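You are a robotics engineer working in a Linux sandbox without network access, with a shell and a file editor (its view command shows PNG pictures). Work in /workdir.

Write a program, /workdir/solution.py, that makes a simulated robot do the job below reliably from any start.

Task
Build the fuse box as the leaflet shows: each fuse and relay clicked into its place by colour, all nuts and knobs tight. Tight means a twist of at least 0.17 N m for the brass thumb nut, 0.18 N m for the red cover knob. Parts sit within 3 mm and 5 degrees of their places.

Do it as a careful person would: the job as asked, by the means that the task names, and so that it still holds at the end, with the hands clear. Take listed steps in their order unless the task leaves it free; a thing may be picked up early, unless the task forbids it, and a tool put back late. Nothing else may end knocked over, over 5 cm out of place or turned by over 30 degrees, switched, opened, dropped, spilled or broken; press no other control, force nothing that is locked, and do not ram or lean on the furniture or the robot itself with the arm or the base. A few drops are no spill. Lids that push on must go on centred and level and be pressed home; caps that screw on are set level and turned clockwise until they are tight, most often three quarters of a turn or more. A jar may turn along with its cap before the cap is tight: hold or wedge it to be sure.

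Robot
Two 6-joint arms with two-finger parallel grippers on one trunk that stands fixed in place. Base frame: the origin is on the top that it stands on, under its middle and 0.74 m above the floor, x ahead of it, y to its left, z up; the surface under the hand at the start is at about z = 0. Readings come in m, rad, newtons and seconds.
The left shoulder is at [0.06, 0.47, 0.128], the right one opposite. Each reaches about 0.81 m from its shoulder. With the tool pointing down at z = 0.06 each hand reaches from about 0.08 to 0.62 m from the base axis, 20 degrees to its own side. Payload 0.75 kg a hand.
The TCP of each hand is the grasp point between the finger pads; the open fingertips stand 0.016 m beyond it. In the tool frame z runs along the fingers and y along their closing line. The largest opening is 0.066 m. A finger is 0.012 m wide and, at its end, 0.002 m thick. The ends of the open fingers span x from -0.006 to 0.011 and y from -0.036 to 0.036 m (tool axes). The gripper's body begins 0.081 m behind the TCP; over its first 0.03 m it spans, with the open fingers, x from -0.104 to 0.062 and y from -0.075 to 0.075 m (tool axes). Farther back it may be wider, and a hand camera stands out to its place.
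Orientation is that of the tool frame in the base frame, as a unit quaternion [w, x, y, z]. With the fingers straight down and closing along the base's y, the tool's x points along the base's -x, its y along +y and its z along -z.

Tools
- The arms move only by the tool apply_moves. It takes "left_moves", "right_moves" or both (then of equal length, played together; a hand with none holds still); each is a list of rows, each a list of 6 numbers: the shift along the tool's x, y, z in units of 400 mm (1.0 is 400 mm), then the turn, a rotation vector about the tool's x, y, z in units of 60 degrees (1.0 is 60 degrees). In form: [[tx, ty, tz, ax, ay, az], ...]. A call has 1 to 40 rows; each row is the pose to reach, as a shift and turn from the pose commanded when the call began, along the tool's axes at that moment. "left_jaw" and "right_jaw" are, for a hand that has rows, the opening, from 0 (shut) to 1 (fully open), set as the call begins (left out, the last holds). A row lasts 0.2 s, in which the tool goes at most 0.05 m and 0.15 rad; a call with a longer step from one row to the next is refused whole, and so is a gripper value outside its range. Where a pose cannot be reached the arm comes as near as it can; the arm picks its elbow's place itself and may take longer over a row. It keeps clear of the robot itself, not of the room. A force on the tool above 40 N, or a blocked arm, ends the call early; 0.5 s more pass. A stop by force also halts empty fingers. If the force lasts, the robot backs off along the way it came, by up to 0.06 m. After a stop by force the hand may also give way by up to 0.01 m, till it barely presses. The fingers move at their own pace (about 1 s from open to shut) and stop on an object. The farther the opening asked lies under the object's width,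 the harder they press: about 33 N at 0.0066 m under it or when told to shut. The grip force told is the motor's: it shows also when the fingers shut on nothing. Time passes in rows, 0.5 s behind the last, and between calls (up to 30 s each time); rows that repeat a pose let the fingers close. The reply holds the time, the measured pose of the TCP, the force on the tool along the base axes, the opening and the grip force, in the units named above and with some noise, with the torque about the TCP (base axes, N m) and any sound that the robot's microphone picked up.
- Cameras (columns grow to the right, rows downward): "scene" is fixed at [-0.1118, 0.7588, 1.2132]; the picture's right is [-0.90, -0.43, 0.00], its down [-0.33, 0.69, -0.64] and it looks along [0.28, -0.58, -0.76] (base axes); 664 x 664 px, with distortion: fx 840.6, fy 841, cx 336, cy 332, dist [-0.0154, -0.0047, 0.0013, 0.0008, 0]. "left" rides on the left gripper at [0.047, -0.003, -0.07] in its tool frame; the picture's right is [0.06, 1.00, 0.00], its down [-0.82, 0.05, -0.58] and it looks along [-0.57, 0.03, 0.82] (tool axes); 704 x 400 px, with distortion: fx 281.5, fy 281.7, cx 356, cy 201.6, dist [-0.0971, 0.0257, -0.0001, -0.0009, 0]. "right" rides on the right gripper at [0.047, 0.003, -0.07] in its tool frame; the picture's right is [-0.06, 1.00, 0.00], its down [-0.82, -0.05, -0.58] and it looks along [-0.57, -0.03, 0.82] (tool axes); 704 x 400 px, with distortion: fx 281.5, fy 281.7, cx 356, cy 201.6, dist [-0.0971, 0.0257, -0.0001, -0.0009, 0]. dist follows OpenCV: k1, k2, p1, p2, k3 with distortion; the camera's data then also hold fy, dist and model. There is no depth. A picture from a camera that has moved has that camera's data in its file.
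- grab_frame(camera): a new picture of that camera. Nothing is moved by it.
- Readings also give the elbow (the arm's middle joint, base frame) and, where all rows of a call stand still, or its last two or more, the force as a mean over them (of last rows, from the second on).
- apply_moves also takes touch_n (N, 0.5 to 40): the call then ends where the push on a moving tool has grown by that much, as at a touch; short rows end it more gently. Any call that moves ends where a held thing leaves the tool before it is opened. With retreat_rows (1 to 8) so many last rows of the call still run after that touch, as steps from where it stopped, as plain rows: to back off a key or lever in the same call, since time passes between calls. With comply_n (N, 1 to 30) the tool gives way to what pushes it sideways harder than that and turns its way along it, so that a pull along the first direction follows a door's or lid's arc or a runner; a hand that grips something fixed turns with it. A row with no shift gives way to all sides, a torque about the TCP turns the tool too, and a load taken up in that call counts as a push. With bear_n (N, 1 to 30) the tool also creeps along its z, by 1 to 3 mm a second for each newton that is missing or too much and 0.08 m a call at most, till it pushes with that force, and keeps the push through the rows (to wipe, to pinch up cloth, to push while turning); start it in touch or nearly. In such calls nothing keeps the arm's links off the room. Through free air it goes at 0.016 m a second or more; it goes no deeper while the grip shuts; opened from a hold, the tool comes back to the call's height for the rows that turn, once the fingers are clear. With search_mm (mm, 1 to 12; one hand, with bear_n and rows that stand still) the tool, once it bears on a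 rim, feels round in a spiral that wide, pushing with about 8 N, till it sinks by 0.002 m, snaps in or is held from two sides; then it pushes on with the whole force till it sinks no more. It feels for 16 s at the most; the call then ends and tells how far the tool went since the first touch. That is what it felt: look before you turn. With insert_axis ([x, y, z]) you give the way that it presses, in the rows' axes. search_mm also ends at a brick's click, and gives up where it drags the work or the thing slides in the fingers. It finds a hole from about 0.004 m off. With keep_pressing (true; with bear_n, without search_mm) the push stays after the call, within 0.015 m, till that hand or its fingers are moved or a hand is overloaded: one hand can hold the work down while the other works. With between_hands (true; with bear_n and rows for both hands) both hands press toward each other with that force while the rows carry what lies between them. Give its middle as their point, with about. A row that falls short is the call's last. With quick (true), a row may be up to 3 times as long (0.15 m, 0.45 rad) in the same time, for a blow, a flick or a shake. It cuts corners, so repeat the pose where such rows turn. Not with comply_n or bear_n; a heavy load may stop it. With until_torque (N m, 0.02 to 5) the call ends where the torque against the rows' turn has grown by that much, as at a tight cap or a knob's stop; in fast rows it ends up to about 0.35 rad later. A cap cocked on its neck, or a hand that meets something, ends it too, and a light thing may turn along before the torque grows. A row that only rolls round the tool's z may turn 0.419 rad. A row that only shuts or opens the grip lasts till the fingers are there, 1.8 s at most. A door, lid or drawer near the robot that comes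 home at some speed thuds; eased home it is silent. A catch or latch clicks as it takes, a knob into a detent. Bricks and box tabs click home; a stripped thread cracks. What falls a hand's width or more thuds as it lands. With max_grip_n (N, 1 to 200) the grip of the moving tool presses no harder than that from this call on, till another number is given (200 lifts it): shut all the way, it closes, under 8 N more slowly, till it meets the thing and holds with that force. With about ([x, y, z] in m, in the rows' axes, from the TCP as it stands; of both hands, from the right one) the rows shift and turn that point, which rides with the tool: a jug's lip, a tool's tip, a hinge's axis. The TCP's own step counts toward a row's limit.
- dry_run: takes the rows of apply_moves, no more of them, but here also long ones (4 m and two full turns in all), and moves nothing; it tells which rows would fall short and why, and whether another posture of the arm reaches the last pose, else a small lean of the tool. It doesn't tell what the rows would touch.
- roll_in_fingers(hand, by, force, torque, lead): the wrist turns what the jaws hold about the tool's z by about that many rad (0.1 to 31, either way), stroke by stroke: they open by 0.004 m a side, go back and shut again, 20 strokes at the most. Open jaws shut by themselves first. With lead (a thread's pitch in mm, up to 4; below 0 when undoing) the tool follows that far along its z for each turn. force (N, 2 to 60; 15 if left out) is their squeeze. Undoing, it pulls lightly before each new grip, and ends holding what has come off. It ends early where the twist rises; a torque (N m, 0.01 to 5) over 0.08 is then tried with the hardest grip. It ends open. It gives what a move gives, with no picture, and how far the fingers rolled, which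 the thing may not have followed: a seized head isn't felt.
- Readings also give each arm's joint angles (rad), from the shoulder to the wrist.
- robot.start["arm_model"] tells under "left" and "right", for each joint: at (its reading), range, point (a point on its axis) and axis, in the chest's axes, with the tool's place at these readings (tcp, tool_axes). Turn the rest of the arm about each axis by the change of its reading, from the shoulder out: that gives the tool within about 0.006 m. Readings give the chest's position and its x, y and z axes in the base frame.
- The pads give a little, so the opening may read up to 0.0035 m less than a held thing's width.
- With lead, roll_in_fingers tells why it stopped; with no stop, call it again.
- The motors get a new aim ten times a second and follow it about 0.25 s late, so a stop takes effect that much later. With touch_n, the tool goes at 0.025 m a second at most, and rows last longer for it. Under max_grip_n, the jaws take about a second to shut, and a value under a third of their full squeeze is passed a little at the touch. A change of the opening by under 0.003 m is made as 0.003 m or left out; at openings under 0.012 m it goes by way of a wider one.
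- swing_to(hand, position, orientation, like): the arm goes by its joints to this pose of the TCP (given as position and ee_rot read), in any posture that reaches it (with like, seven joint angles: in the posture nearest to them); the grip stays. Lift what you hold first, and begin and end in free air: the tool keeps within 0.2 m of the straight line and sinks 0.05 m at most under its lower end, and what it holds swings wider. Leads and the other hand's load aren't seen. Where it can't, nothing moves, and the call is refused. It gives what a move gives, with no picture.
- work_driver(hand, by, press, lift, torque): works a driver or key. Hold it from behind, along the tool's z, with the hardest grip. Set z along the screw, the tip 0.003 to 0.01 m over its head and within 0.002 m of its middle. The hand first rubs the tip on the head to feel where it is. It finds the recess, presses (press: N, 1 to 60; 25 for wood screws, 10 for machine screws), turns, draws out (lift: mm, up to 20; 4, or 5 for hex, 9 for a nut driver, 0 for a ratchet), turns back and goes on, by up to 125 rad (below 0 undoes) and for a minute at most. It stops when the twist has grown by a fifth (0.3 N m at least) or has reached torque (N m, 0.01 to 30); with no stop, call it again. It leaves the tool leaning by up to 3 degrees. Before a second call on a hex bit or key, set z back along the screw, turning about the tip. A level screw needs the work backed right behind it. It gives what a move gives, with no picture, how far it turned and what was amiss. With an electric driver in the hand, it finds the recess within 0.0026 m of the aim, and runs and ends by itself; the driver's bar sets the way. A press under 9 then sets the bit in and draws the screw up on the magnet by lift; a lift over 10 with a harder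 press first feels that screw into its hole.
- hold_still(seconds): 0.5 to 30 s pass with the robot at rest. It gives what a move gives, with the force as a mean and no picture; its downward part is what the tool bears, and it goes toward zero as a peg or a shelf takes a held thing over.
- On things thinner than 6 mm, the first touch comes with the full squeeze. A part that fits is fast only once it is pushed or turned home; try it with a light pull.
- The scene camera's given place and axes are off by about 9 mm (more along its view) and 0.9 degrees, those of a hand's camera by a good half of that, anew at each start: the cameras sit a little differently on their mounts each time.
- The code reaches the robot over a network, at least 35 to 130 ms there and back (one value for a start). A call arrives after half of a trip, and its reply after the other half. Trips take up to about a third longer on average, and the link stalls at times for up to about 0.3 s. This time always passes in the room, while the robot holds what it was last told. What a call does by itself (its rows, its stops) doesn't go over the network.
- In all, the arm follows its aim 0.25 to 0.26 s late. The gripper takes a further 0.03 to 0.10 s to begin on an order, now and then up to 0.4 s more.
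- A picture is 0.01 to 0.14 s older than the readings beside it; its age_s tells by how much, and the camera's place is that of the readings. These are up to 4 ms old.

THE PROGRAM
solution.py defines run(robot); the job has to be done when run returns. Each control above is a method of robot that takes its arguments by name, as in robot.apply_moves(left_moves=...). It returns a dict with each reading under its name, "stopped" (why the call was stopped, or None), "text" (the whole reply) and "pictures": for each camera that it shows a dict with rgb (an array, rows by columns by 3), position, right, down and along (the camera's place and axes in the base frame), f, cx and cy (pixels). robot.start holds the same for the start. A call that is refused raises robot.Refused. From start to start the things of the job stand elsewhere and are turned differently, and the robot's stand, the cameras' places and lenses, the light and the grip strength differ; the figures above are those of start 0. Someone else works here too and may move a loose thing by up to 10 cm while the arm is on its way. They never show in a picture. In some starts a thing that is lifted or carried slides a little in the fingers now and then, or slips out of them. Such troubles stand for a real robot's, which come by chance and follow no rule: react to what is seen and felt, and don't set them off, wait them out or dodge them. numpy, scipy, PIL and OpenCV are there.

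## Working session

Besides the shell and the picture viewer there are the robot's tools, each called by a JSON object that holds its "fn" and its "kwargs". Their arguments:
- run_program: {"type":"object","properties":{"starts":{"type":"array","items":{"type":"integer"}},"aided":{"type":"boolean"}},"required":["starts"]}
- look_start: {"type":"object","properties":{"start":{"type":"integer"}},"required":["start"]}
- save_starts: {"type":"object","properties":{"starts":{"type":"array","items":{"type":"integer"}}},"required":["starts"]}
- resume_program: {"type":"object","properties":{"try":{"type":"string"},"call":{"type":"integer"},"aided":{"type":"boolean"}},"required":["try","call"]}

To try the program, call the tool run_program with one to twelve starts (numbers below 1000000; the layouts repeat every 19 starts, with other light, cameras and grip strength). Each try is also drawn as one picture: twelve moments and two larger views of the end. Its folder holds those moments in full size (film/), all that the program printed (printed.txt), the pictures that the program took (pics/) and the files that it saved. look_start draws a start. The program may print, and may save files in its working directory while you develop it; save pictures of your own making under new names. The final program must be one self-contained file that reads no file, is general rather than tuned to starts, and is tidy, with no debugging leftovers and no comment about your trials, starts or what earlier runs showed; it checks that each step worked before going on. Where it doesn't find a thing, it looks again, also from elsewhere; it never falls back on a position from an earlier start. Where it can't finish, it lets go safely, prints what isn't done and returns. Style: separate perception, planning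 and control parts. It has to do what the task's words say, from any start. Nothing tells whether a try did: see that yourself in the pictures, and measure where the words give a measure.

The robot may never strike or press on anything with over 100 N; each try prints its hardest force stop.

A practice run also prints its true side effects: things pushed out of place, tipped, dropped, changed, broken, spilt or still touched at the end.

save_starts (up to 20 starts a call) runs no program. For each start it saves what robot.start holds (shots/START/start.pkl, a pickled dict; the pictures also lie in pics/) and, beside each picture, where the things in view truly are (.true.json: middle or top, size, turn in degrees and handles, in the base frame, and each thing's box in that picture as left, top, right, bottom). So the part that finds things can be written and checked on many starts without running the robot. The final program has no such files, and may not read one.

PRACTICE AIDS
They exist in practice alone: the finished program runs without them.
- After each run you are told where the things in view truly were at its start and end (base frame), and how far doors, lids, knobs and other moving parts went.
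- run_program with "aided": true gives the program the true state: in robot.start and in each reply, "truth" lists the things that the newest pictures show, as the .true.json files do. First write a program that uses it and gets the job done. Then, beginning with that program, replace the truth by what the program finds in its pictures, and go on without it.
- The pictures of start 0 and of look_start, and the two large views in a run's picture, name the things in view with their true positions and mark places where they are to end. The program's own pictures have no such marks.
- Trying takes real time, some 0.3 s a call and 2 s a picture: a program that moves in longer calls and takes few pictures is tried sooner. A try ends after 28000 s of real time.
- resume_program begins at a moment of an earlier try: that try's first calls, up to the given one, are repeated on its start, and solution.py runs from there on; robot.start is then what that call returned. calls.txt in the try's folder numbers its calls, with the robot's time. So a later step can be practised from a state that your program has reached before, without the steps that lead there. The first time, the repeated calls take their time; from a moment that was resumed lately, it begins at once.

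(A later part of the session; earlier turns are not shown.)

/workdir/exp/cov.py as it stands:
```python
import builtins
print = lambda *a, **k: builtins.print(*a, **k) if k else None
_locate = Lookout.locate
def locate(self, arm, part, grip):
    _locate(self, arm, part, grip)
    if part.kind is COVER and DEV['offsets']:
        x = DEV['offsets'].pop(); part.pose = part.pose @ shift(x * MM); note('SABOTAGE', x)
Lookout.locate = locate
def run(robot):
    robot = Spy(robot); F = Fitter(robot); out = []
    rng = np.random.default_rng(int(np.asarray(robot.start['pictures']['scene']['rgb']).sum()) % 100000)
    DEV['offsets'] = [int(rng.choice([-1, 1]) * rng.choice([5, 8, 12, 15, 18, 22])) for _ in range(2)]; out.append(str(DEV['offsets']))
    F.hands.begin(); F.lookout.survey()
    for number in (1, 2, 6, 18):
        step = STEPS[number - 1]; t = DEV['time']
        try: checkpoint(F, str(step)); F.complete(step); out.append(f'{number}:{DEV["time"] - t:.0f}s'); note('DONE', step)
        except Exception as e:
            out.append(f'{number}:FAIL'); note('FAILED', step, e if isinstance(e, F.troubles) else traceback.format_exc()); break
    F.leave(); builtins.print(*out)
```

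{"fn": "run_program", "kwargs": {"starts": [224,225,226,227,228,229,234,237], "aided": true}}

```text
start 224: the program ran to its end; ended at 527 s after 236 calls; force stops 0; side effects: none; picture: runs/029_start224/film.png
truly, at the start (base frame, m): fuse box body middle [0.317, -0.143, 0.039], turned -115.0 degrees; main fuse middle [0.385, 0.067, 0.014], turned -82.0 degrees; flat washer middle [0.358, 0.115, 0.016], turned -90.0 degrees; flat washer middle [0.402, 0.115, 0.016], turned -90.0 degrees; clear cover middle [0.23, 0.197, 0.026], turned -75.0 degrees; red blade fuse middle [0.225, -0.492, 0.022], turned -90.0 degrees; yellow blade fuse middle [0.225, -0.352, 0.022], turned -90.0 degrees; green blade fuse middle [0.225, -0.548, 0.022], turned -90.0 degrees; orange blade fuse middle [0.225, -0.408, 0.022], turned -90.0 degrees; yellow blade fuse middle [0.225, -0.436, 0.022], turned -90.0 degrees; red blade fuse middle [0.225, -0.38, 0.022], turned -90.0 degrees; orange blade fuse middle [0.225, -0.52, 0.022], turned -90.0 degrees; green blade fuse middle [0.225, -0.464, 0.022], turned -90.0 degrees; grey power relay middle [0.295, -0.479, 0.024], turned -90.0 degrees; blue power relay middle [0.295, -0.363, 0.024], turned -90.0 degrees; blue power relay middle [0.295, -0.537, 0.024], turned -90.0 degrees
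truly, at the end (base frame, m): fuse box body middle [0.317, -0.143, 0.039], turned -115.0 degrees; main fuse middle [0.255, -0.192, 0.041], turned -115.0 degrees; flat washer middle [0.358, 0.115, 0.016], turned -90.0 degrees; flat washer middle [0.232, -0.181, 0.04], turned -138.0 degrees; clear cover middle [0.285, -0.129, 0.056], turned -116.0 degrees; red blade fuse middle [0.225, -0.492, 0.022], turned -90.0 degrees; yellow blade fuse middle [0.225, -0.352, 0.022], turned -90.0 degrees; green blade fuse middle [0.225, -0.548, 0.022], turned -90.0 degrees; orange blade fuse middle [0.225, -0.408, 0.022], turned -90.0 degrees; yellow blade fuse middle [0.225, -0.436, 0.022], turned -90.0 degrees; red blade fuse middle [0.225, -0.38, 0.022], turned -90.0 degrees; orange blade fuse middle [0.225, -0.52, 0.022], turned -90.0 degrees; green blade fuse middle [0.225, -0.464, 0.022], turned -90.0 degrees; blue power relay middle [0.295, -0.363, 0.024], turned -90.0 degrees; blue power relay middle [0.295, -0.537, 0.024], turned -90.0 degrees; white power relay middle [0.295, -0.421, 0.024], turned -90.0 degrees
[8, -12] 1:100s 2:82s 6:45s 18:144s

start 225: the program ran to its end; ended at 471 s after 223 calls; force stops 0; side effects: none; picture: runs/029_start225/film.png
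truly, at the start (base frame, m): fuse box body middle [0.31, -0.124, 0.039], turned -83.0 degrees; main fuse middle [0.377, 0.073, 0.014], turned -87.0 degrees; flat washer middle [0.35, 0.129, 0.007], turned -84.0 degrees; flat washer middle [0.408, 0.13, 0.007], turned -95.0 degrees; clear cover middle [0.172, 0.186, 0.026], turned -107.0 degrees; red blade fuse middle [0.225, -0.492, 0.022], turned -90.0 degrees; yellow blade fuse middle [0.225, -0.352, 0.022], turned -90.0 degrees; green blade fuse middle [0.225, -0.548, 0.022], turned -90.0 degrees; orange blade fuse middle [0.225, -0.408, 0.022], turned -90.0 degrees; yellow blade fuse middle [0.225, -0.436, 0.022], turned -90.0 degrees; red blade fuse middle [0.225, -0.38, 0.022], turned -90.0 degrees; orange blade fuse middle [0.225, -0.52, 0.022], turned -90.0 degrees; green blade fuse middle [0.225, -0.464, 0.022], turned -90.0 degrees; grey power relay middle [0.295, -0.479, 0.024], turned -90.0 degrees; blue power relay middle [0.295, -0.363, 0.024], turned -90.0 degrees; blue power relay middle [0.295, -0.537, 0.024], turned -90.0 degrees
truly, at the end (base frame, m): fuse box body middle [0.311, -0.124, 0.039], turned -83.0 degrees; main fuse middle [0.286, -0.198, 0.041], turned -83.0 degrees; flat washer middle [0.26, -0.202, 0.04], turned -107.0 degrees; flat washer middle [0.408, 0.13, 0.007], turned -95.0 degrees; clear cover middle [0.277, -0.129, 0.056], turned -83.0 degrees; red blade fuse middle [0.225, -0.492, 0.022], turned -90.0 degrees; green blade fuse middle [0.225, -0.548, 0.022], turned -90.0 degrees; orange blade fuse middle [0.225, -0.408, 0.022], turned -90.0 degrees; yellow blade fuse middle [0.225, -0.436, 0.022], turned -90.0 degrees; red blade fuse middle [0.225, -0.38, 0.022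], turned -90.0 degrees; orange blade fuse middle [0.225, -0.52, 0.022], turned -90.0 degrees; green blade fuse middle [0.225, -0.464, 0.022], turned -90.0 degrees; grey power relay middle [0.294, -0.054, 0.032], turned -83.0 degrees; blue power relay middle [0.295, -0.363, 0.024], turned -90.0 degrees; blue power relay middle [0.295, -0.537, 0.024], turned -90.0 degrees; white power relay middle [0.295, -0.421, 0.024], turned -90.0 degrees
[-12, -12] 1:100s 2:79s 6:46s 18:96s

start 226: the program ran to its end; ended at 542 s after 245 calls; force stops 0; side effects: none; picture: runs/029_start226/film.png
truly, at the start (base frame, m): fuse box body middle [0.297, -0.072, 0.039], turned -84.0 degrees; main fuse middle [0.38, 0.166, 0.014], turned -88.0 degrees; flat washer middle [0.358, 0.231, 0.007], turned -76.0 degrees; flat washer middle [0.402, 0.215, 0.016], turned -90.0 degrees; clear cover middle [0.234, 0.246, 0.026], turned -87.0 degrees; red blade fuse middle [0.225, -0.392, 0.022], turned -90.0 degrees; yellow blade fuse middle [0.225, -0.252, 0.022], turned -90.0 degrees; green blade fuse middle [0.225, -0.448, 0.022], turned -90.0 degrees; orange blade fuse middle [0.225, -0.308, 0.022], turned -90.0 degrees; yellow blade fuse middle [0.225, -0.336, 0.022], turned -90.0 degrees; red blade fuse middle [0.225, -0.28, 0.022], turned -90.0 degrees; orange blade fuse middle [0.225, -0.42, 0.022], turned -90.0 degrees; green blade fuse middle [0.225, -0.364, 0.022], turned -90.0 degrees; grey power relay middle [0.295, -0.379, 0.024], turned -90.0 degrees; blue power relay middle [0.295, -0.263, 0.024], turned -90.0 degrees; blue power relay middle [0.295, -0.437, 0.024], turned -90.0 degrees
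truly, at the end (base frame, m): fuse box body middle [0.295, -0.065, 0.039], turned -85.0 degrees; main fuse middle [0.268, -0.138, 0.041], turned -85.0 degrees; flat washer middle [0.243, -0.14, 0.04], turned -94.0 degrees; flat washer middle [0.402, 0.215, 0.016], turned -90.0 degrees; clear cover middle [0.146, 0.159, 0.026], turned -111.0 degrees; red blade fuse middle [0.225, -0.392, 0.022], turned -90.0 degrees; yellow blade fuse middle [0.225, -0.252, 0.022], turned -90.0 degrees; green blade fuse middle [0.225, -0.448, 0.022], turned -90.0 degrees; orange blade fuse middle [0.225, -0.308, 0.022], turned -90.0 degrees; yellow blade fuse middle [0.225, -0.336, 0.022], turned -90.0 degrees; red blade fuse middle [0.225, -0.28, 0.022], turned -90.0 degrees; orange blade fuse middle [0.225, -0.42, 0.022], turned -90.0 degrees; green blade fuse middle [0.225, -0.364, 0.022], turned -90.0 degrees; grey power relay middle [0.281, 0.007, 0.032], turned -85.0 degrees; blue power relay middle [0.295, -0.263, 0.024], turned -90.0 degrees; blue power relay middle [0.295, -0.437, 0.024], turned -90.0 degrees
[-22, 12] 1:107s 2:82s 6:41s 18:FAIL

start 227: the program ran to its end; ended at 700 s after 369 calls; force stops 0; side effects: none; picture: runs/029_start227/film.png
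truly, at the start (base frame, m): fuse box body middle [0.314, -0.179, 0.039], turned -105.0 degrees; main fuse middle [0.38, 0.059, 0.014], turned -87.0 degrees; flat washer middle [0.352, 0.098, 0.007], turned -82.0 degrees; flat washer middle [0.402, 0.115, 0.016], turned -90.0 degrees; clear cover middle [0.178, 0.168, 0.026], turned -61.0 degrees; red blade fuse middle [0.225, -0.492, 0.022], turned -90.0 degrees; yellow blade fuse middle [0.225, -0.352, 0.022], turned -90.0 degrees; green blade fuse middle [0.225, -0.548, 0.022], turned -90.0 degrees; orange blade fuse middle [0.225, -0.408, 0.022], turned -90.0 degrees; yellow blade fuse middle [0.225, -0.436, 0.022], turned -90.0 degrees; red blade fuse middle [0.225, -0.38, 0.022], turned -90.0 degrees; orange blade fuse middle [0.225, -0.52, 0.022], turned -90.0 degrees; green blade fuse middle [0.225, -0.464, 0.022], turned -90.0 degrees; grey power relay middle [0.295, -0.479, 0.024], turned -90.0 degrees; blue power relay middle [0.295, -0.363, 0.024], turned -90.0 degrees; blue power relay middle [0.295, -0.537, 0.024], turned -90.0 degrees
truly, at the end (base frame, m): fuse box body middle [0.314, -0.18, 0.039], turned -105.0 degrees; main fuse middle [0.263, -0.239, 0.041], turned -105.0 degrees; flat washer middle [0.238, -0.232, 0.04], turned -128.0 degrees; flat washer middle [0.402, 0.115, 0.016], turned -90.0 degrees; clear cover middle [0.281, -0.17, 0.056], turned -105.0 degrees; red blade fuse middle [0.225, -0.492, 0.022], turned -90.0 degrees; yellow blade fuse middle [0.225, -0.352, 0.022], turned -90.0 degrees; green blade fuse middle [0.225, -0.548, 0.022], turned -90.0 degrees; orange blade fuse middle [0.225, -0.408, 0.022], turned -90.0 degrees; yellow blade fuse middle [0.225, -0.436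, 0.022], turned -90.0 degrees; red blade fuse middle [0.225, -0.38, 0.022], turned -90.0 degrees; orange blade fuse middle [0.225, -0.52, 0.022], turned -90.0 degrees; green blade fuse middle [0.225, -0.464, 0.022], turned -90.0 degrees; grey power relay middle [0.325, -0.108, 0.032], turned -105.0 degrees; blue power relay middle [0.295, -0.363, 0.024], turned -90.0 degrees; blue power relay middle [0.295, -0.537, 0.024], turned -90.0 degrees
[-8, -18] 1:100s 2:87s 6:39s 18:324s

start 228: the program ran to its end; ended at 776 s after 395 calls; force stops 1, the hardest at 41 N; side effects: none; picture: runs/029_start228/film.png
truly, at the start (base frame, m): fuse box body middle [0.268, -0.143, 0.039], turned -63.0 degrees; main fuse middle [0.38, 0.068, 0.014], turned -89.0 degrees; flat washer middle [0.358, 0.115, 0.016], turned -90.0 degrees; flat washer middle [0.402, 0.115, 0.016], turned -90.0 degrees; clear cover middle [0.181, 0.175, 0.026], turned -88.0 degrees; red blade fuse middle [0.225, -0.492, 0.022], turned -90.0 degrees; yellow blade fuse middle [0.225, -0.352, 0.022], turned -90.0 degrees; green blade fuse middle [0.225, -0.548, 0.022], turned -90.0 degrees; orange blade fuse middle [0.225, -0.408, 0.022], turned -90.0 degrees; yellow blade fuse middle [0.225, -0.436, 0.022], turned -90.0 degrees; red blade fuse middle [0.225, -0.38, 0.022], turned -90.0 degrees; orange blade fuse middle [0.225, -0.52, 0.022], turned -90.0 degrees; green blade fuse middle [0.225, -0.464, 0.022], turned -90.0 degrees; grey power relay middle [0.295, -0.479, 0.024], turned -90.0 degrees; blue power relay middle [0.295, -0.363, 0.024], turned -90.0 degrees; blue power relay middle [0.295, -0.537, 0.024], turned -90.0 degrees
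truly, at the end (base frame, m): fuse box body middle [0.268, -0.143, 0.039], turned -63.0 degrees; main fuse middle [0.271, -0.222, 0.041], turned -63.0 degrees; flat washer middle [0.358, 0.115, 0.016], turned -90.0 degrees; flat washer middle [0.247, -0.234, 0.04], turned -86.0 degrees; clear cover middle [0.238, -0.158, 0.056], turned -63.0 degrees; red blade fuse middle [0.225, -0.492, 0.022], turned -90.0 degrees; yellow blade fuse middle [0.225, -0.352, 0.022], turned -90.0 degrees; green blade fuse middle [0.225, -0.548, 0.022], turned -90.0 degrees; orange blade fuse middle [0.225, -0.408, 0.022], turned -90.0 degrees; yellow blade fuse middle [0.225, -0.436, 0.022], turned -90.0 degrees; red blade fuse middle [0.225, -0.38, 0.022], turned -90.0 degrees; orange blade fuse middle [0.225, -0.52, 0.022], turned -90.0 degrees; green blade fuse middle [0.225, -0.464, 0.022], turned -90.0 degrees; grey power relay middle [0.227, -0.082, 0.032], turned -63.0 degrees; blue power relay middle [0.295, -0.363, 0.024], turned -90.0 degrees; blue power relay middle [0.295, -0.537, 0.024], turned -90.0 degrees
[-18, 5] 1:103s 2:85s 6:40s 18:390s

start 229: the program ran to its end; ended at 412 s after 183 calls; force stops 0; side effects: none; picture: runs/029_start229/film.png
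truly, at the start (base frame, m): fuse box body middle [0.247, -0.114, 0.039], turned -93.0 degrees; main fuse middle [0.375, 0.067, 0.014], turned -90.0 degrees; flat washer middle [0.368, 0.134, 0.007], turned -88.0 degrees; clear cover middle [0.151, 0.178, 0.026], turned -103.0 degrees; red blade fuse middle [0.225, -0.492, 0.022], turned -90.0 degrees; yellow blade fuse middle [0.225, -0.352, 0.022], turned -90.0 degrees; green blade fuse middle [0.225, -0.548, 0.022], turned -90.0 degrees; orange blade fuse middle [0.225, -0.408, 0.022], turned -90.0 degrees; yellow blade fuse middle [0.225, -0.436, 0.022], turned -90.0 degrees; red blade fuse middle [0.225, -0.38, 0.022], turned -90.0 degrees; orange blade fuse middle [0.225, -0.52, 0.022], turned -90.0 degrees; green blade fuse middle [0.225, -0.464, 0.022], turned -90.0 degrees; grey power relay middle [0.295, -0.479, 0.024], turned -90.0 degrees; blue power relay middle [0.295, -0.363, 0.024], turned -90.0 degrees; blue power relay middle [0.295, -0.537, 0.024], turned -90.0 degrees; white power relay middle [0.295, -0.421, 0.024], turned -90.0 degrees
truly, at the end (base frame, m): fuse box body middle [0.247, -0.114, 0.039], turned -93.0 degrees; main fuse middle [0.209, -0.182, 0.041], turned -93.0 degrees; flat washer middle [0.184, -0.181, 0.04], turned -116.0 degrees; flat washer middle [0.404, 0.127, 0.012], turned -87.0 degrees; clear cover middle [0.213, -0.111, 0.056], turned -93.0 degrees; red blade fuse middle [0.225, -0.492, 0.022], turned -90.0 degrees; yellow blade fuse middle [0.225, -0.352, 0.022], turned -90.0 degrees; green blade fuse middle [0.225, -0.548, 0.022], turned -90.0 degrees; orange blade fuse middle [0.225, -0.408, 0.022], turned -90.0 degrees; yellow blade fuse middle [0.225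, -0.436, 0.022], turned -90.0 degrees; red blade fuse middle [0.225, -0.38, 0.022], turned -90.0 degrees; orange blade fuse middle [0.225, -0.52, 0.022], turned -90.0 degrees; green blade fuse middle [0.225, -0.464, 0.022], turned -90.0 degrees; grey power relay middle [0.243, -0.041, 0.032], turned -93.0 degrees; blue power relay middle [0.295, -0.363, 0.024], turned -90.0 degrees; blue power relay middle [0.295, -0.537, 0.024], turned -90.0 degrees
[18, -5] 1:99s 2:86s 6:38s 18:36s

start 234: the program ran to its end; ended at 724 s after 370 calls; force stops 1, the hardest at 46 N; side effects: none; picture: runs/029_start234/film.png
truly, at the start (base frame, m): fuse box body middle [0.327, -0.153, 0.039], turned -93.0 degrees; main fuse middle [0.38, 0.06, 0.014], turned -90.0 degrees; flat washer middle [0.36, 0.102, 0.012], turned -101.0 degrees; flat washer middle [0.412, 0.13, 0.007], turned -92.0 degrees; clear cover middle [0.195, 0.195, 0.026], turned -70.0 degrees; red blade fuse middle [0.225, -0.492, 0.022], turned -90.0 degrees; yellow blade fuse middle [0.225, -0.352, 0.022], turned -90.0 degrees; green blade fuse middle [0.225, -0.548, 0.022], turned -90.0 degrees; orange blade fuse middle [0.225, -0.408, 0.022], turned -90.0 degrees; yellow blade fuse middle [0.225, -0.436, 0.022], turned -90.0 degrees; red blade fuse middle [0.225, -0.38, 0.022], turned -90.0 degrees; orange blade fuse middle [0.225, -0.52, 0.022], turned -90.0 degrees; green blade fuse middle [0.225, -0.464, 0.022], turned -90.0 degrees; grey power relay middle [0.295, -0.479, 0.024], turned -90.0 degrees; blue power relay middle [0.295, -0.363, 0.024], turned -90.0 degrees; blue power relay middle [0.295, -0.537, 0.024], turned -90.0 degrees
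truly, at the end (base frame, m): fuse box body middle [0.325, -0.161, 0.039], turned -92.0 degrees; main fuse middle [0.289, -0.23, 0.041], turned -92.0 degrees; flat washer middle [0.36, 0.102, 0.012], turned -101.0 degrees; flat washer middle [0.264, -0.23, 0.04], turned -114.0 degrees; clear cover middle [0.292, -0.161, 0.056], turned -92.0 degrees; red blade fuse middle [0.225, -0.492, 0.022], turned -90.0 degrees; yellow blade fuse middle [0.225, -0.352, 0.022], turned -90.0 degrees; green blade fuse middle [0.225, -0.548, 0.022], turned -90.0 degrees; orange blade fuse middle [0.225, -0.408, 0.022], turned -90.0 degrees; yellow blade fuse middle [0.225, -0.436, 0.022], turned -90.0 degrees; red blade fuse middle [0.225, -0.38, 0.022], turned -90.0 degrees; orange blade fuse middle [0.225, -0.52, 0.022], turned -90.0 degrees; green blade fuse middle [0.225, -0.464, 0.022], turned -90.0 degrees; grey power relay middle [0.32, -0.088, 0.032], turned -92.0 degrees; blue power relay middle [0.295, -0.363, 0.024], turned -90.0 degrees; blue power relay middle [0.295, -0.537, 0.024], turned -90.0 degrees
[15, 22] 1:110s 2:101s 6:40s 18:324s

start 237: the program ran to its end; ended at 826 s after 385 calls; force stops 0; side effects: none; picture: runs/029_start237/film.png
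truly, at the start (base frame, m): fuse box body middle [0.242, -0.075, 0.039], turned -80.0 degrees; main fuse middle [0.376, 0.168, 0.014], turned -88.0 degrees; flat washer middle [0.358, 0.215, 0.016], turned -90.0 degrees; flat washer middle [0.402, 0.215, 0.016], turned -90.0 degrees; clear cover middle [0.208, 0.225, 0.026], turned -84.0 degrees; red blade fuse middle [0.225, -0.392, 0.022], turned -90.0 degrees; yellow blade fuse middle [0.225, -0.252, 0.022], turned -90.0 degrees; green blade fuse middle [0.225, -0.448, 0.022], turned -90.0 degrees; orange blade fuse middle [0.225, -0.308, 0.022], turned -90.0 degrees; yellow blade fuse middle [0.225, -0.336, 0.022], turned -90.0 degrees; red blade fuse middle [0.225, -0.28, 0.022], turned -90.0 degrees; orange blade fuse middle [0.225, -0.42, 0.022], turned -90.0 degrees; green blade fuse middle [0.225, -0.364, 0.022], turned -90.0 degrees; grey power relay middle [0.295, -0.379, 0.024], turned -90.0 degrees; blue power relay middle [0.295, -0.263, 0.024], turned -90.0 degrees; blue power relay middle [0.295, -0.437, 0.024], turned -90.0 degrees
truly, at the end (base frame, m): fuse box body middle [0.242, -0.073, 0.039], turned -80.0 degrees; main fuse middle [0.221, -0.148, 0.041], turned -80.0 degrees; flat washer middle [0.358, 0.215, 0.016], turned -90.0 degrees; flat washer middle [0.195, -0.153, 0.04], turned -14.0 degrees; clear cover middle [0.209, -0.079, 0.056], turned -81.0 degrees; red blade fuse middle [0.225, -0.392, 0.022], turned -90.0 degrees; yellow blade fuse middle [0.225, -0.252, 0.022], turned -90.0 degrees; green blade fuse middle [0.225, -0.448, 0.022], turned -90.0 degrees; orange blade fuse middle [0.225, -0.308, 0.022], turned -90.0 degrees; yellow blade fuse middle [0.225, -0.336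, 0.022], turned -90.0 degrees; red blade fuse middle [0.225, -0.28, 0.022], turned -90.0 degrees; orange blade fuse middle [0.225, -0.42, 0.022], turned -90.0 degrees; green blade fuse middle [0.225, -0.364, 0.022], turned -90.0 degrees; blue power relay middle [0.295, -0.263, 0.024], turned -90.0 degrees; blue power relay middle [0.295, -0.437, 0.024], turned -90.0 degrees; white power relay middle [0.295, -0.321, 0.024], turned -90.0 degrees
[22, -15] 1:99s 2:84s 6:34s 18:456s
```

```bash
cd /workdir; grep -h "table \[" runs/029_start*/log.txt | sed 's/.*\] \([0-9]* [0-9]* [0-9.]*\)$/\1/' | tr '\n' ';'; echo; for s in 226 228; do echo == $s; awk '/STEP.*cover/{f=1} f' runs/029_start$s/log.txt | grep -v "settled\|CHECKPOINT\|room\|runaway\|dipped\|grasp" | sed 's/  */ /g; s/|[0-9]*s\]/]/; s/\] \[[-0-9., ]*,[-0-9., ]*\]$/]/' | cut -c1-130 | awk '/ miss /{m++; if(m>2 && m<11) next} !/ miss /{m=0} {print}'; done
```

```text
0 128 0.88;0 125 0.86;1 125 0.86;0 133 0.91;0 143 1.0;0 142 0.99;0 152 0.96;0 145 0.91;0 120 0.82;0 122 0.84;0 140 0.96;0 137 0.93;1 123 0.85;0 126 0.88;1 144 1.0;0 144 1.0;
== 226
[169|p40] STEP part 18 (cover) left -12.000000000000002 0.0
[172|p41] locate cover [229.1 246.1 -0.2 -0.2 0.2 93.7] [-0.08 -0.26 -0.23] 140 0.94
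[172|p41] SABOTAGE 12
[181|p42] slid? [10.9 0.4 -0.5 0.5 -0.3 0.3] 55 0.78 0.67
[181|p42] hold [ 2.4 0.4 -0.3 0.5 0. 0.5] 48 0.67
[181|p42] box [264.6 -73.7 -0.4 0.1 0.3 -83.6] [-1. 0.1 0.1] 145 0.93
[185|p42] miss [ 1.2 0.4 23.5 0.2 -0.2 -0.2]
[188|p43] hold [ 1.6 -0.3 -0.5 -0.5 2.6 -0.2] 50 0.7
[192|p43] laid cover [ 150.4 180. 0.5 0.1 -0.2 -110.1] lean -14 [-1.0, 2.5, -2.0]
[195|p43] SETBACK part 18 (cover) it does not go in
[201|p44] find box [262.4 -70.2 0.1 0.7 -0. -84.4] 403 0.86
[201|p44] STEP part 18 (cover) left -12.000000000000002 0.0
[204|p45] locate cover [ 148.1 175.1 -0.3 0. -0.1 -110.3] [-2.31 -4.91 -0.29] 147 0.97
[204|p45] SABOTAGE -22
[212|p46] slid? [ 6.4 0.3 -0.2 0.4 -0.2 0.3] 45 0.64 0.6
[212|p46] hold [-0.9 0.2 0. 0.4 -0.3 0.4] 43 0.6
[212|p46] box [263.2 -69.9 -0.2 0.1 0.2 -84.2] [-0.2 0.8 0.1] 139 0.92
[220|p47] slid? [10.3 -0.4 1. -0.4 -4.3 0.2] 52 0.72 0.66
[220|p47] hold [-0.1 -0.4 -0. -0.4 -3.5 0.3] 47 0.66
[220|p47] box [262.9 -70. -0.4 0.1 0.3 -84.2] [ 0.1 -0.3 0. ] 165 0.91
[220|p47] miss [-0.7 0.5 10.1 -0.5 -2.7 0.3]
[232|p47] miss [-0.5 0.7 16. 0.1 0.6 0.2]
[239|p48] slid? [ 7.2 -0.2 0.4 -0.1 -5.9 -0.2] 49 0.67 0.38
[239|p48] hold [ 7.2 -0.2 0.4 -0.1 -5.9 -0.2] 49 0.67
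[239|p48] box [263.1 -70. -0.5 0.1 0.3 -84.2] [ 0. 0.1 -0. ] 160 0.87
[239|p48] SETBACK part 18 (cover) it is off its place
[239|p48] SETBACK part 18 (cover) it is out of the arm's reach
[239|p48] SETBACK part 18 (cover) it is out of the arm's reach
[239|p48] SETBACK part 18 (cover) it is out of the arm's reach
[239|p48] SETBACK part 18 (cover) it is out of the arm's reach
[239|p48] SETBACK part 18 (cover) it is out of the arm's reach
[239|p48] SETBACK part 18 (cover) it is out of the arm's reach
[239|p48] FAILED part 18 (cover) gave up on part 18 (cover)
[241|p48] laid cover [ 151.2 179.2 0.7 0.4 -0.1 -109.9] lean -2 [-0.1, 0.1, -1.9]
== 228
[167|p42] STEP part 18 (cover) right -28.0 180.0
[169|p43] locate cover [175.2 174.8 -2.2 0.2 0.2 92.3] [-5.42 0.67 -2.16] 143 1.0
[169|p43] SABOTAGE 5
[191|p44] hold [ 0. 0.1 -1.5 0.3 0.2 -0.5] 42 0.77
[191|p44] box [ 233.4 -159.3 0.2 -0.4 0.1 -62.9] [ 1. -0.5 0.2] 139 0.97
[203|p44] miss [ 0.7 1.4 15.8 1.4 0.5 0.1]
[211|p44] miss [ 0.9 0.5 16. 1.5 0.4 0. ]
[297|p44] miss [-0.2 1.5 15.8 1.3 1. 0.1]
[300|p45] hold [ 0.3 0.1 0.2 0.1 -0.7 -0.1] 46 0.81
[304|p45] laid cover [172.8 120.9 -2.1 0.2 -0. 69.5] lean -26 [0.4, 6.3, -2.1]
[307|p45] SETBACK part 18 (cover) it does not go in
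[312|p46] find box [ 235.5 -158.8 0.2 0.5 0.2 -63.2] 386 0.85
[312|p46] STEP part 18 (cover) right -16.0 180.0
[314|p47] locate cover [172.4 116. -2.9 0.1 0.1 69.9] [-0.37 -4.91 -2.92] 126 0.89
[314|p47] SABOTAGE -18
[323|p48] slid? [-1.5 0.7 -0. 0.7 1.1 -0.6] 47 0.69 0.61
[323|p48] hold [ 0.3 0.3 -0.4 0.6 -0.9 0.1] 41 0.61
[323|p48] box [ 233.8 -159.4 0.2 -0.3 0.1 -63. ] [-0.2 -1.8 0.2] 172 0.96
[335|p48] miss [ 4.9 -0.8 22.4 0.6 -0.1 0.3]
[338|p49] slid? [-4.4 0. 0.7 0. 4.4 -0.1] 43 0.66 0.57
[338|p49] hold [-2.1 -0.2 0. -0.2 2.2 0.2] 38 0.57
[342|p49] laid cover [171. 120.6 -0.4 -0. -0.1 69.8] lean -17 [0.9, 0.1, -1.6]
[345|p49] SETBACK part 18 (cover) it does not go in
[350|p50] find box [ 235.4 -158.8 0.2 0.2 0.2 -63.1] 383 0.84
[350|p50] STEP part 18 (cover) right -16.0 180.0
[352|p51] locate cover [178.4 137.9 -2.9 0.1 0.1 69.2] [ 7.35 17.26 -2.93] 130 0.86
[352|p51] CORNERED the cover is out of reach
[352|p51] DRAW left [20. 34.64 0. ] 57 0
[356|p51] < apply_moves stopped in row 6 (left hand): the force on the tool passed its limit at 41 N (the readings are from after 
[357|p51] SETBACK part 18 (cover) stopped in row 6 (left hand): the force on the tool passed its limit at 41 N (the readings are f
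[363|p52] find box [ 235.6 -158.9 0.1 0.5 0.2 -63.1] 392 0.86
[368|p54] cover? [185.6 129.1 -0.6 0. -0.2 69.5] 283 0.9
[368|p54] STEP part 18 (cover) right -16.0 180.0
[371|p55] locate cover [181.1 130.5 -2.9 0.2 0.1 69.5] [-4.55 1.4 -2.3 ] 123 0.86
[381|p56] hold [-1.1 0.2 -0. 0.2 0. -0.2] 54 0.94
[381|p56] box [ 233.8 -158.3 0.3 -0.2 0.2 -62.8] [-1.3 -1.3 0.3] 168 0.94
[389|p57] hold [ 0.1 -0. 0. -0. -0.1 -0. ] 55 0.95
[389|p57] box [ 233.8 -159. 0.1 -0.3 0. -62.9] [ 0.6 -0.3 -0.1] 142 0.88
[389|p57] in [-1. 2.4 9.2 1.9 0.8 -0.3]
[390|p57] down [ 0.6 -0.4 -0.1 0.1 -0.1 -0. ]
[394|p58] box [ 234. -159.1 0.1 -0.3 0.1 -62.9] [0.2 0.1 0. ] 176 0.81
[394|p58] seated? cover [ 0.2 -0.1 -0.6 0.4 0. -0.1] 78 [0.95, 0.16, 0.5, 0.19, 0.32]
[394|p58] DONE part 18 (cover)
```

```bash
cd /workdir; for s in 234 237 227; do echo == $s; awk '/STEP.*cover/{f=1} f' runs/029_start$s/log.txt | grep -v "settled\|CHECKPOINT\|room\|runaway\|dipped\|grasp\| box \|seated\| down " | sed 's/  */ /g; s/|[0-9]*s\]/]/; s/\] \[[-0-9., ]*,[-0-9., ]*\]$/]/; s/part 18 (cover)//' | cut -c1-110 | awk '/ miss /{m++; if(m>1 && m<11) next} !/ miss /{m=0} {print}'; done; for s in 224 225 229; do echo == $s; grep "SABO\|slid\|hold" runs/029_start$s/log.txt | awk '/SABO/{f=1} f' | sed 's/  */ /g'; done
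```

```text
== 234
[173|p40] STEP  right -40.0 180.0
[175|p41] locate cover [203.1 190.7 -2.4 0. 0.6 109.4] [ 1.38 -0.75 -2.4 ] 133 0.96
[175|p41] SABOTAGE 22
[175|p41] CORNERED the cover is out of reach
[175|p41] DRAW left [ 10.35 -38.64 0. ] 57 0
[179|p41] < apply_moves stopped in row 5 (left hand): the force on the tool passed its limit at 46 N (the read
[180|p41] SETBACK  stopped in row 5 (left hand): the force on the tool passed its limit at 46 N (the readings 
[191|p44] cover? [206.3 184.6 0.7 0.3 -0.1 109.5] 253 0.88
[191|p44] STEP  right -40.0 180.0
[194|p45] locate cover [207.7 184.6 -2.6 0. 0.6 109.4] [ 1.39 -0.04 -3.29] 135 0.98
[194|p45] SABOTAGE 15
[205|p46] hold [ 0.2 -0.3 0.2 -0.6 -0.1 0.2] 52 0.7
[222|p46] miss [ 9.6 3. 16. 7.2 -0.8 -0.5]
[329|p46] miss [-1. 2.4 15.5 0.5 1.8 0.4]
[332|p47] hold [-1.2 0. 0.6 0.1 -1.6 0. ] 54 0.76
[336|p47] laid cover [192. 79.5 -1.7 -0.3 0.2 69.9] lean -38 [1.0, 4.8, -1.0]
[339|p47] SETBACK  it does not go in
[344|p48] STEP  right -4.0 180.0
[346|p49] locate cover [188.2 69.5 -2.4 -0.3 -0.1 69.7] [-3.82 -9.99 -2.42] 138 0.97
[358|p50] hold [-0.3 0. 0.9 0. 0.2 -0. ] 61 0.98
[364|p51] hold [ 0.8 -0.2 0.1 -0.3 -0.6 -0. ] 68 0.97
[364|p51] in [-1. 2.2 8.2 1.6 0.8 0.1]
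[369|p52] DONE 
== 237
[156|p40] STEP  left -8.0 0.0
[159|p41] locate cover [211. 224.5 -0.2 -0. 0.1 95.9] [ 0.04 0.45 -0.18] 136 0.91
[159|p41] SABOTAGE -15
[167|p42] slid? [-11.4 0.4 1. 0.4 1.6 -0.2] 50 0.68 0.56
[167|p42] hold [-0.9 0.2 0.3 0.1 -0.1 0.4] 40 0.56
[183|p42] miss [ 2.2 -0.3 23.3 -0.8 0.7 0.1]
[186|p43] slid? [ 1. -0.3 1. -0.4 -5.3 0.1] 49 0.69 0.52
[186|p43] hold [-0.2 -0.1 0. 0. -0.9 -0.1] 37 0.52
[190|p43] laid cover [170.2 200.1 -0.2 -0. 0.3 -90.1] lean -6 [1.2, -1.8, 1.8]
[193|p43] SETBACK  it does not go in
[199|p44] STEP  left -8.0 0.0
[202|p45] locate cover [169.5 212.4 -0.5 0. 0.1 -90.2] [-0.77 12.3 -0.51] 128 0.88
[202|p45] SABOTAGE 22
[210|p46] slid? [-6. 0.1 0.5 0.1 0.2 0.5] 41 0.6 0.59
[210|p46] hold [ 1.6 0.2 0.5 0.1 -0.2 0.6] 41 0.59
[224|p47] slid? [-5.7 -0.2 0.1 -0.4 1.8 0.2] 48 0.67 0.64
[224|p47] hold [-0.8 -0.2 0. -0.4 1.7 0.2] 45 0.64
[224|p47] SETBACK  it is off its place
[230|p49] slid? [-3.4 -0. 0.1 -0. 0.1 -0. ] 43 0.63 0.63
[230|p49] hold [-0.5 -0.1 -0.1 -0. 0.2 0. ] 43 0.63
[240|p49] miss [-3.5 -0.2 11.9 -0. 0.9 -0.1]
[250|p50] slid? [-7.1 0.1 0.1 -0.1 2.5 0.2] 48 0.67 0.59
[250|p50] hold [ 0.1 0. 0.1 -0.1 1.5 0. ] 41 0.59
[250|p50] miss [-0.7 -0.2 11. -0.4 2.5 -0. ]
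[257|p51] slid? [-6.4 0. 0.2 -0. 1.5 0. ] 45 0.63 0.58
[257|p51] hold [ 0.4 0. -0.2 0. 1.6 -0. ] 41 0.58
[257|p51] miss [-1.5 -0. 10.2 -0.2 3.1 0. ]
[267|p52] slid? [-10.7 0. 0.4 -0. 3. 0.2] 46 0.66 0.64
[267|p52] hold [ 0. 0.1 -0.2 -0.2 1.9 0. ] 45 0.64
[267|p52] miss [-1.3 -0.5 9.7 -0.3 3.2 -0.1]
[278|p53] slid? [-10.8 -0. 0.3 0.2 3.4 -0. ] 43 0.62 0.6
[278|p53] hold [ 0.1 0.2 -0.3 -0.4 2.5 0. ] 41 0.6
[278|p53] miss [-1.4 -0.4 7.4 -0.5 4.4 0.4]
[285|p54] slid? [-9.8 0.3 -0.4 -0.3 3.6 0.3] 43 0.63 0.55
[285|p54] hold [-0.5 -0. -0.4 0.2 2.6 0.1] 38 0.55
[285|p54] miss [-1.9 -0.1 7.7 -0.1 4.2 -0. ]
[291|p55] slid? [ 3.7 0.3 -0.9 -0.5 2.6 0. ] 49 0.68 0.59
[291|p55] hold [ 0.2 0.2 -0.6 -0.3 2.3 0. ] 42 0.59
[291|p55] miss [-0.5 0.2 8.4 -0.8 4. 0.3]
[297|p56] slid? [ 0. -0.1 -0.6 0.2 3.1 0. ] 43 0.61 0.61
[297|p56] hold [ 0.2 -0.1 -0.7 0.2 3.2 -0. ] 43 0.61
[297|p56] miss [-2.6 -0.9 7.5 0.2 4.6 -0.2]
[305|p57] slid? [-5.5 0.2 -0.8 -0.2 3.1 -0. ] 44 0.62 0.6
[305|p57] hold [ 0. 0.2 -0.9 -0.3 3.1 0. ] 42 0.6
[305|p57] miss [-1. 0.6 7.3 -0.4 4.5 -0.3]
[314|p58] slid? [-12.6 -0. -0.1 0.3 2.4 0.1] 44 0.64 0.62
[314|p58] hold [-0. -0.1 -0.6 0.2 1.9 0.1] 44 0.62
[314|p58] miss [ 0.1 -1. 10.3 0. 3.2 0.1]
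[326|p59] slid? [-6.7 0.3 -0.5 -0.5 2. 0.1] 53 0.74 0.61
[326|p59] hold [-0. 0.1 -0.8 -0.1 2. 0.1] 45 0.61
[330|p59] laid cover [170.2 199.2 0.8 0. -0. -89.7] lean -31 [0.6, -1.7, -2.5]
[333|p59] SETBACK  it does not go in
[339|p60] STEP  left -8.0 0.0
[342|p61] locate cover [168.1 242.1 -0.1 0.1 -0.1 -90.4] [-2.03 42.86 -0.07] 118 0.95
[350|p61] SETBACK  the fingers missed the cover
[361|p64] cover? [119.8 221.2 -0.3 -0. 0.1 91.9] 283 0.89
[361|p64] STEP  left -8.0 0.0
[363|p65] locate cover [120.5 221.2 -0.7 -0.1 0.1 92. ] [ 0.66 -0.01 -0.43] 132 0.9
[372|p66] hold [-0.1 -0.1 0.7 -0.1 0.2 0.4] 59 0.85
[379|p67] hold [ 0.4 -0. -0.1 -0.2 -0.5 0.3] 63 0.93
[379|p67] in [-1. 0.3 10.3 -0.2 0.7 0.1]
[384|p68] DONE 
== 227
[162|p40] STEP  right -36.0 180.0
[164|p41] locate cover [173. 167.6 -1.6 0.4 0.1 119. ] [-4.34 1.33 -1.56] 114 0.86
[164|p41] SABOTAGE -18
[172|p42] slid? [ 8.4 -0.4 -0.2 -0.4 0.1 0.6] 48 0.72 0.62
[172|p42] hold [ 0.1 -0.3 0.2 -0.4 0.5 0.4] 40 0.62
[184|p42] miss [ 3.3 -0.7 23.8 -0.6 0.7 -0.1]
[187|p43] hold [ 1.3 -0. -0.5 0.2 2.8 0.3] 46 0.72
[191|p43] laid cover [211.2 99.4 -0.7 0.1 0. 69.7] lean -39 [-0.3, -0.8, -1.0]
[194|p43] SETBACK  it does not go in
[199|p44] STEP  right -12.000000000000002 180.0
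[201|p45] locate cover [216.3 113.3 -1. 0. -0.2 69. ] [ 5.12 13.86 -1. ] 145 1.0
[201|p45] SABOTAGE -8
[213|p46] hold [ 2.6 -0.3 0. -0.3 -1. 0.2] 48 0.71
[223|p46] miss [-1.1 0.7 16.3 0.8 0.9 -0. ]
[330|p46] miss [-0.2 -0.6 16.5 0.4 0.6 -0.1]
[333|p47] hold [ 2.1 -0.2 0.1 -0.2 -1.9 -0.3] 51 0.75
[337|p47] laid cover [189.4 40.7 1. -0. -0.2 70.3] lean -9 [-0.3, 0.7, -2.1]
[340|p47] SETBACK  it does not go in
[345|p48] STEP  right 0.0 180.0
[347|p49] locate cover [191.6 45.6 -2.1 -0.2 -0.2 70. ] [ 2.22 4.82 -2.12] 145 1.0
[356|p50] hold [ 0.4 -0.2 1. -0.2 0.4 -0. ] 63 0.91
[363|p51] hold [ 0.3 -0.1 0. -0.2 -0.4 0. ] 62 0.9
[363|p51] in [-1.1 1.4 10.3 0.7 1.4 0.1]
[368|p52] DONE 
== 224
[163|p42|388s] SABOTAGE -12
[174|p43|410s] slid? [-9.3 0.4 0.1 0.4 -0.9 0. ] 33 0.75 0.6
[174|p43|410s] hold [ 0. 0.4 0. 0.5 -0.6 -0.2] 25 0.6
[190|p44|438s] hold [-0.2 -0. 0.5 -0.1 -2.9 -0.2] 34 0.69
[205|p46|470s] SABOTAGE 8
[215|p47|489s] slid? [ 7.2 -0.4 1.5 -0.4 0.2 0.2] 59 0.93 0.64
[215|p47|489s] hold [ 7.2 -0.4 1.5 -0.4 0.2 0.2] 59 0.93
[217|p48|497s] hold [ 0.5 -0.1 -0.2 -0.1 0.1 -0. ] 55 0.92
[230|p49|516s] hold [ 0.1 -0. 0. -0.1 -0.1 -0. ] 58 0.96
== 225
[169|p41|374s] SABOTAGE -12
[180|p42|393s] hold [-0.7 -0.2 -5.7 0. 3. 0.1] 47 0.72
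[187|p43|402s] hold [ 1.4 0.1 -0.3 0. 3.4 -0.1] 49 0.75
[201|p45|429s] SABOTAGE -12
[210|p46|446s] slid? [11.7 -0.3 0.3 -0.2 -1.4 -0.1] 39 0.81 0.63
[210|p46|446s] hold [11.7 -0.3 0.3 -0.2 -1.4 -0.1] 39 0.81
[212|p47|454s] hold [-0.8 -0. -0.1 0.1 0.9 -0.1] 44 0.87
[217|p48|460s] hold [ 0.7 0.1 0.2 -0. 0.3 -0.2] 40 0.84
== 229
[161|p41|374s] SABOTAGE -5
[170|p42|391s] hold [ 2.4 -0.1 -0.5 -0.1 0.6 0.3] 55 0.83
[177|p43|400s] hold [ 0.7 -0.2 -0.1 -0.1 -0.6 0.1] 54 0.9
```

```bash
cd /workdir; for d in runs/0{22,23,28}_start*; do awk '/STEP part 18/{f=1} /CHECKPOINT.*part 19/{f=0} f&&/ miss /{m++} END{printf "%d ", m}' $d/log.txt; done; echo; for k in 1 2 4 19; do echo -n "part $k: "; for d in runs/0{22,23,28}_start*; do awk -v k=$k '$0~"CHECKPOINT.*part "k" "{f=1} $0~"CHECKPOINT.*part "(k+1)" "{f=0} f&&/ miss /{m++} END{printf "%d ", m}' $d/log.txt; done; echo; done; sed -n 20,60p src/i_job.py; sed -n '/    def mount/,/    def has_slid/p' src/i_job.py
```

```text
2 0 0 0 0 0 0 1 0 3 1 3 0 0 0 0 0 0 0 1 0 0 1 0 0 1 0 0 0 0 1 0 0 0 0 0 
part 1: 0 0 1 0 0 0 0 0 0 0 0 0 0 0 0 0 0 0 0 0 0 0 0 0 0 0 0 0 0 0 0 0 0 0 0 0 
part 2: 0 0 0 0 0 0 0 0 0 0 0 0 0 0 0 0 0 0 0 0 0 0 0 0 0 0 0 0 0 0 0 0 0 0 1 0 
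part 4: 0 0 0 0 0 0 0 0 0 0 0 0 0 0 0 0 0 0 0 0 0 0 0 0 0 0 0 0 0 0 0 0 0 0 0 0 
part 19: 0 0 0 0 0 0 0 0 0 0 0 0 0 0 0 0 0 0 0 0 0 0 0 0 0 0 0 0 0 0 0 0 0 0 0 0 
        self.lookout = Lookout(self.bench, self.hands)
        self.way = None  # for the part at hand, once the arm that mounts it goes for it

    def complete(self, step):
        """Does one step of the leaflet, trying again after each setback."""
        part = self.bench.next_of(step.kind)
        for _ in range(ATTEMPTS):
            try:
                return self.perform(step, part)
            except self.troubles as trouble:
                print(f"{step}: {trouble}")
                note('SETBACK', step, trouble); checkpoint(self, 'setback')  #DEV
                with suppress(*self.troubles):
                    self.recover()
        raise Setback(f"gave up on {step}")

    def recover(self):
        """Gets the hand clear and finds the box again."""
        self.hands.notice_loss()
        arm = self.hands.working
        if not self.hands.part and arm.opening < 0.5 * WIDEST:
            arm.open_to(arm.opening + 6 * MM)
        self.hands.withdraw()
        self.lookout.find_box(arm if self.hands.part else self.hands.right)

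    def perform(self, step, part):
        """Carries a step on from wherever it stands."""
        self.hands.notice_loss()
        if self.hands.part and (part.astray or not self.way):
            self.lookout.check_table(self.hands.working, part)
            self.lay_aside()
        if part.seat is None and not self.hands.part:
            self.fetch(step, part)
        if part.seat is None:
            self.mount(step)
        if step.kind.shape == "nut":
            self.screw(step, part)
        self.hands.withdraw()
        if not part.fast:
            self.check(step, part)
        if not part.fast and step.kind.shape == "block":
    def mount(self, step):
        """Puts the held part into its place and lets it go."""
        self.take_aim(step)
        if step.kind.shape == "nut" and tilt_of(self.hands.hold) > 7 * DEG:
            self.lay_aside()
            raise Setback("it has tipped in the fingers")
        if not self.finds_hole(step):
            if step.kind.shape != "block":
                self.back_off()
            raise Setback("it does not go in")
        note('   in', P6(self.from_seat()), self.way.arm.reply[self.way.arm.side + '_contact_force'])  #DEV
        arm, part, seat = self.way.arm, self.hands.part, self.way.seat
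        if step.kind.shape == "block":
            part.fast = self.press(self.over_seat(0))
        elif step.kind.shape == "nut":
            seat = seat @ shift(z=step.kind.thread)
        else:
            arm.move(self.over_seat(MM), speed=0.03)
            note('   down', P6(self.from_seat()), self.way.arm.reply[self.way.arm.side + '_contact_force'])  #DEV
        self.hands.let_go(seat)

    def back_off(self):
        """Lifts the part off the studs or posts, however it has tipped, and lays it aside."""
        self.hands.withdraw()
        self.lookout.see_hold(self.way.arm.look())
        self.hands.withdraw()
        self.lay_aside()

    def finds_hole(self, step):
        """Sets the part down at its place and round about, till it goes in."""
        arm, kind, misses = self.way.arm, step.kind, []
        for _ in range(PROBES):
            offset = next_probe(misses)
            point = carry(self.hands.hold, LID_SIZE[2] * Z * (kind is COVER))
            arm.dip(self.over_seat(step.entry, offset), point, 3 * MM,
                    within=0.4 * MM, above=3 * MM + 0.03 * kind.span)
            note('    dipped', P6(self.from_seat()), arm.reply[arm.side + '_contact_force'])  #DEV
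            misses.append((offset + origin(self.from_seat())) / 2)
            if self.enters(step, offset, point):
                return True
            note('   miss', P6(self.from_seat()), arm.reply[arm.side + '_contact_force'])  #DEV
            if self.height() > step.entry + 3 * MM:
                break
            if kind.shape == "block" and len(misses) == 3 and self.has_slid():
                break
        return False

    def has_slid(self):
```

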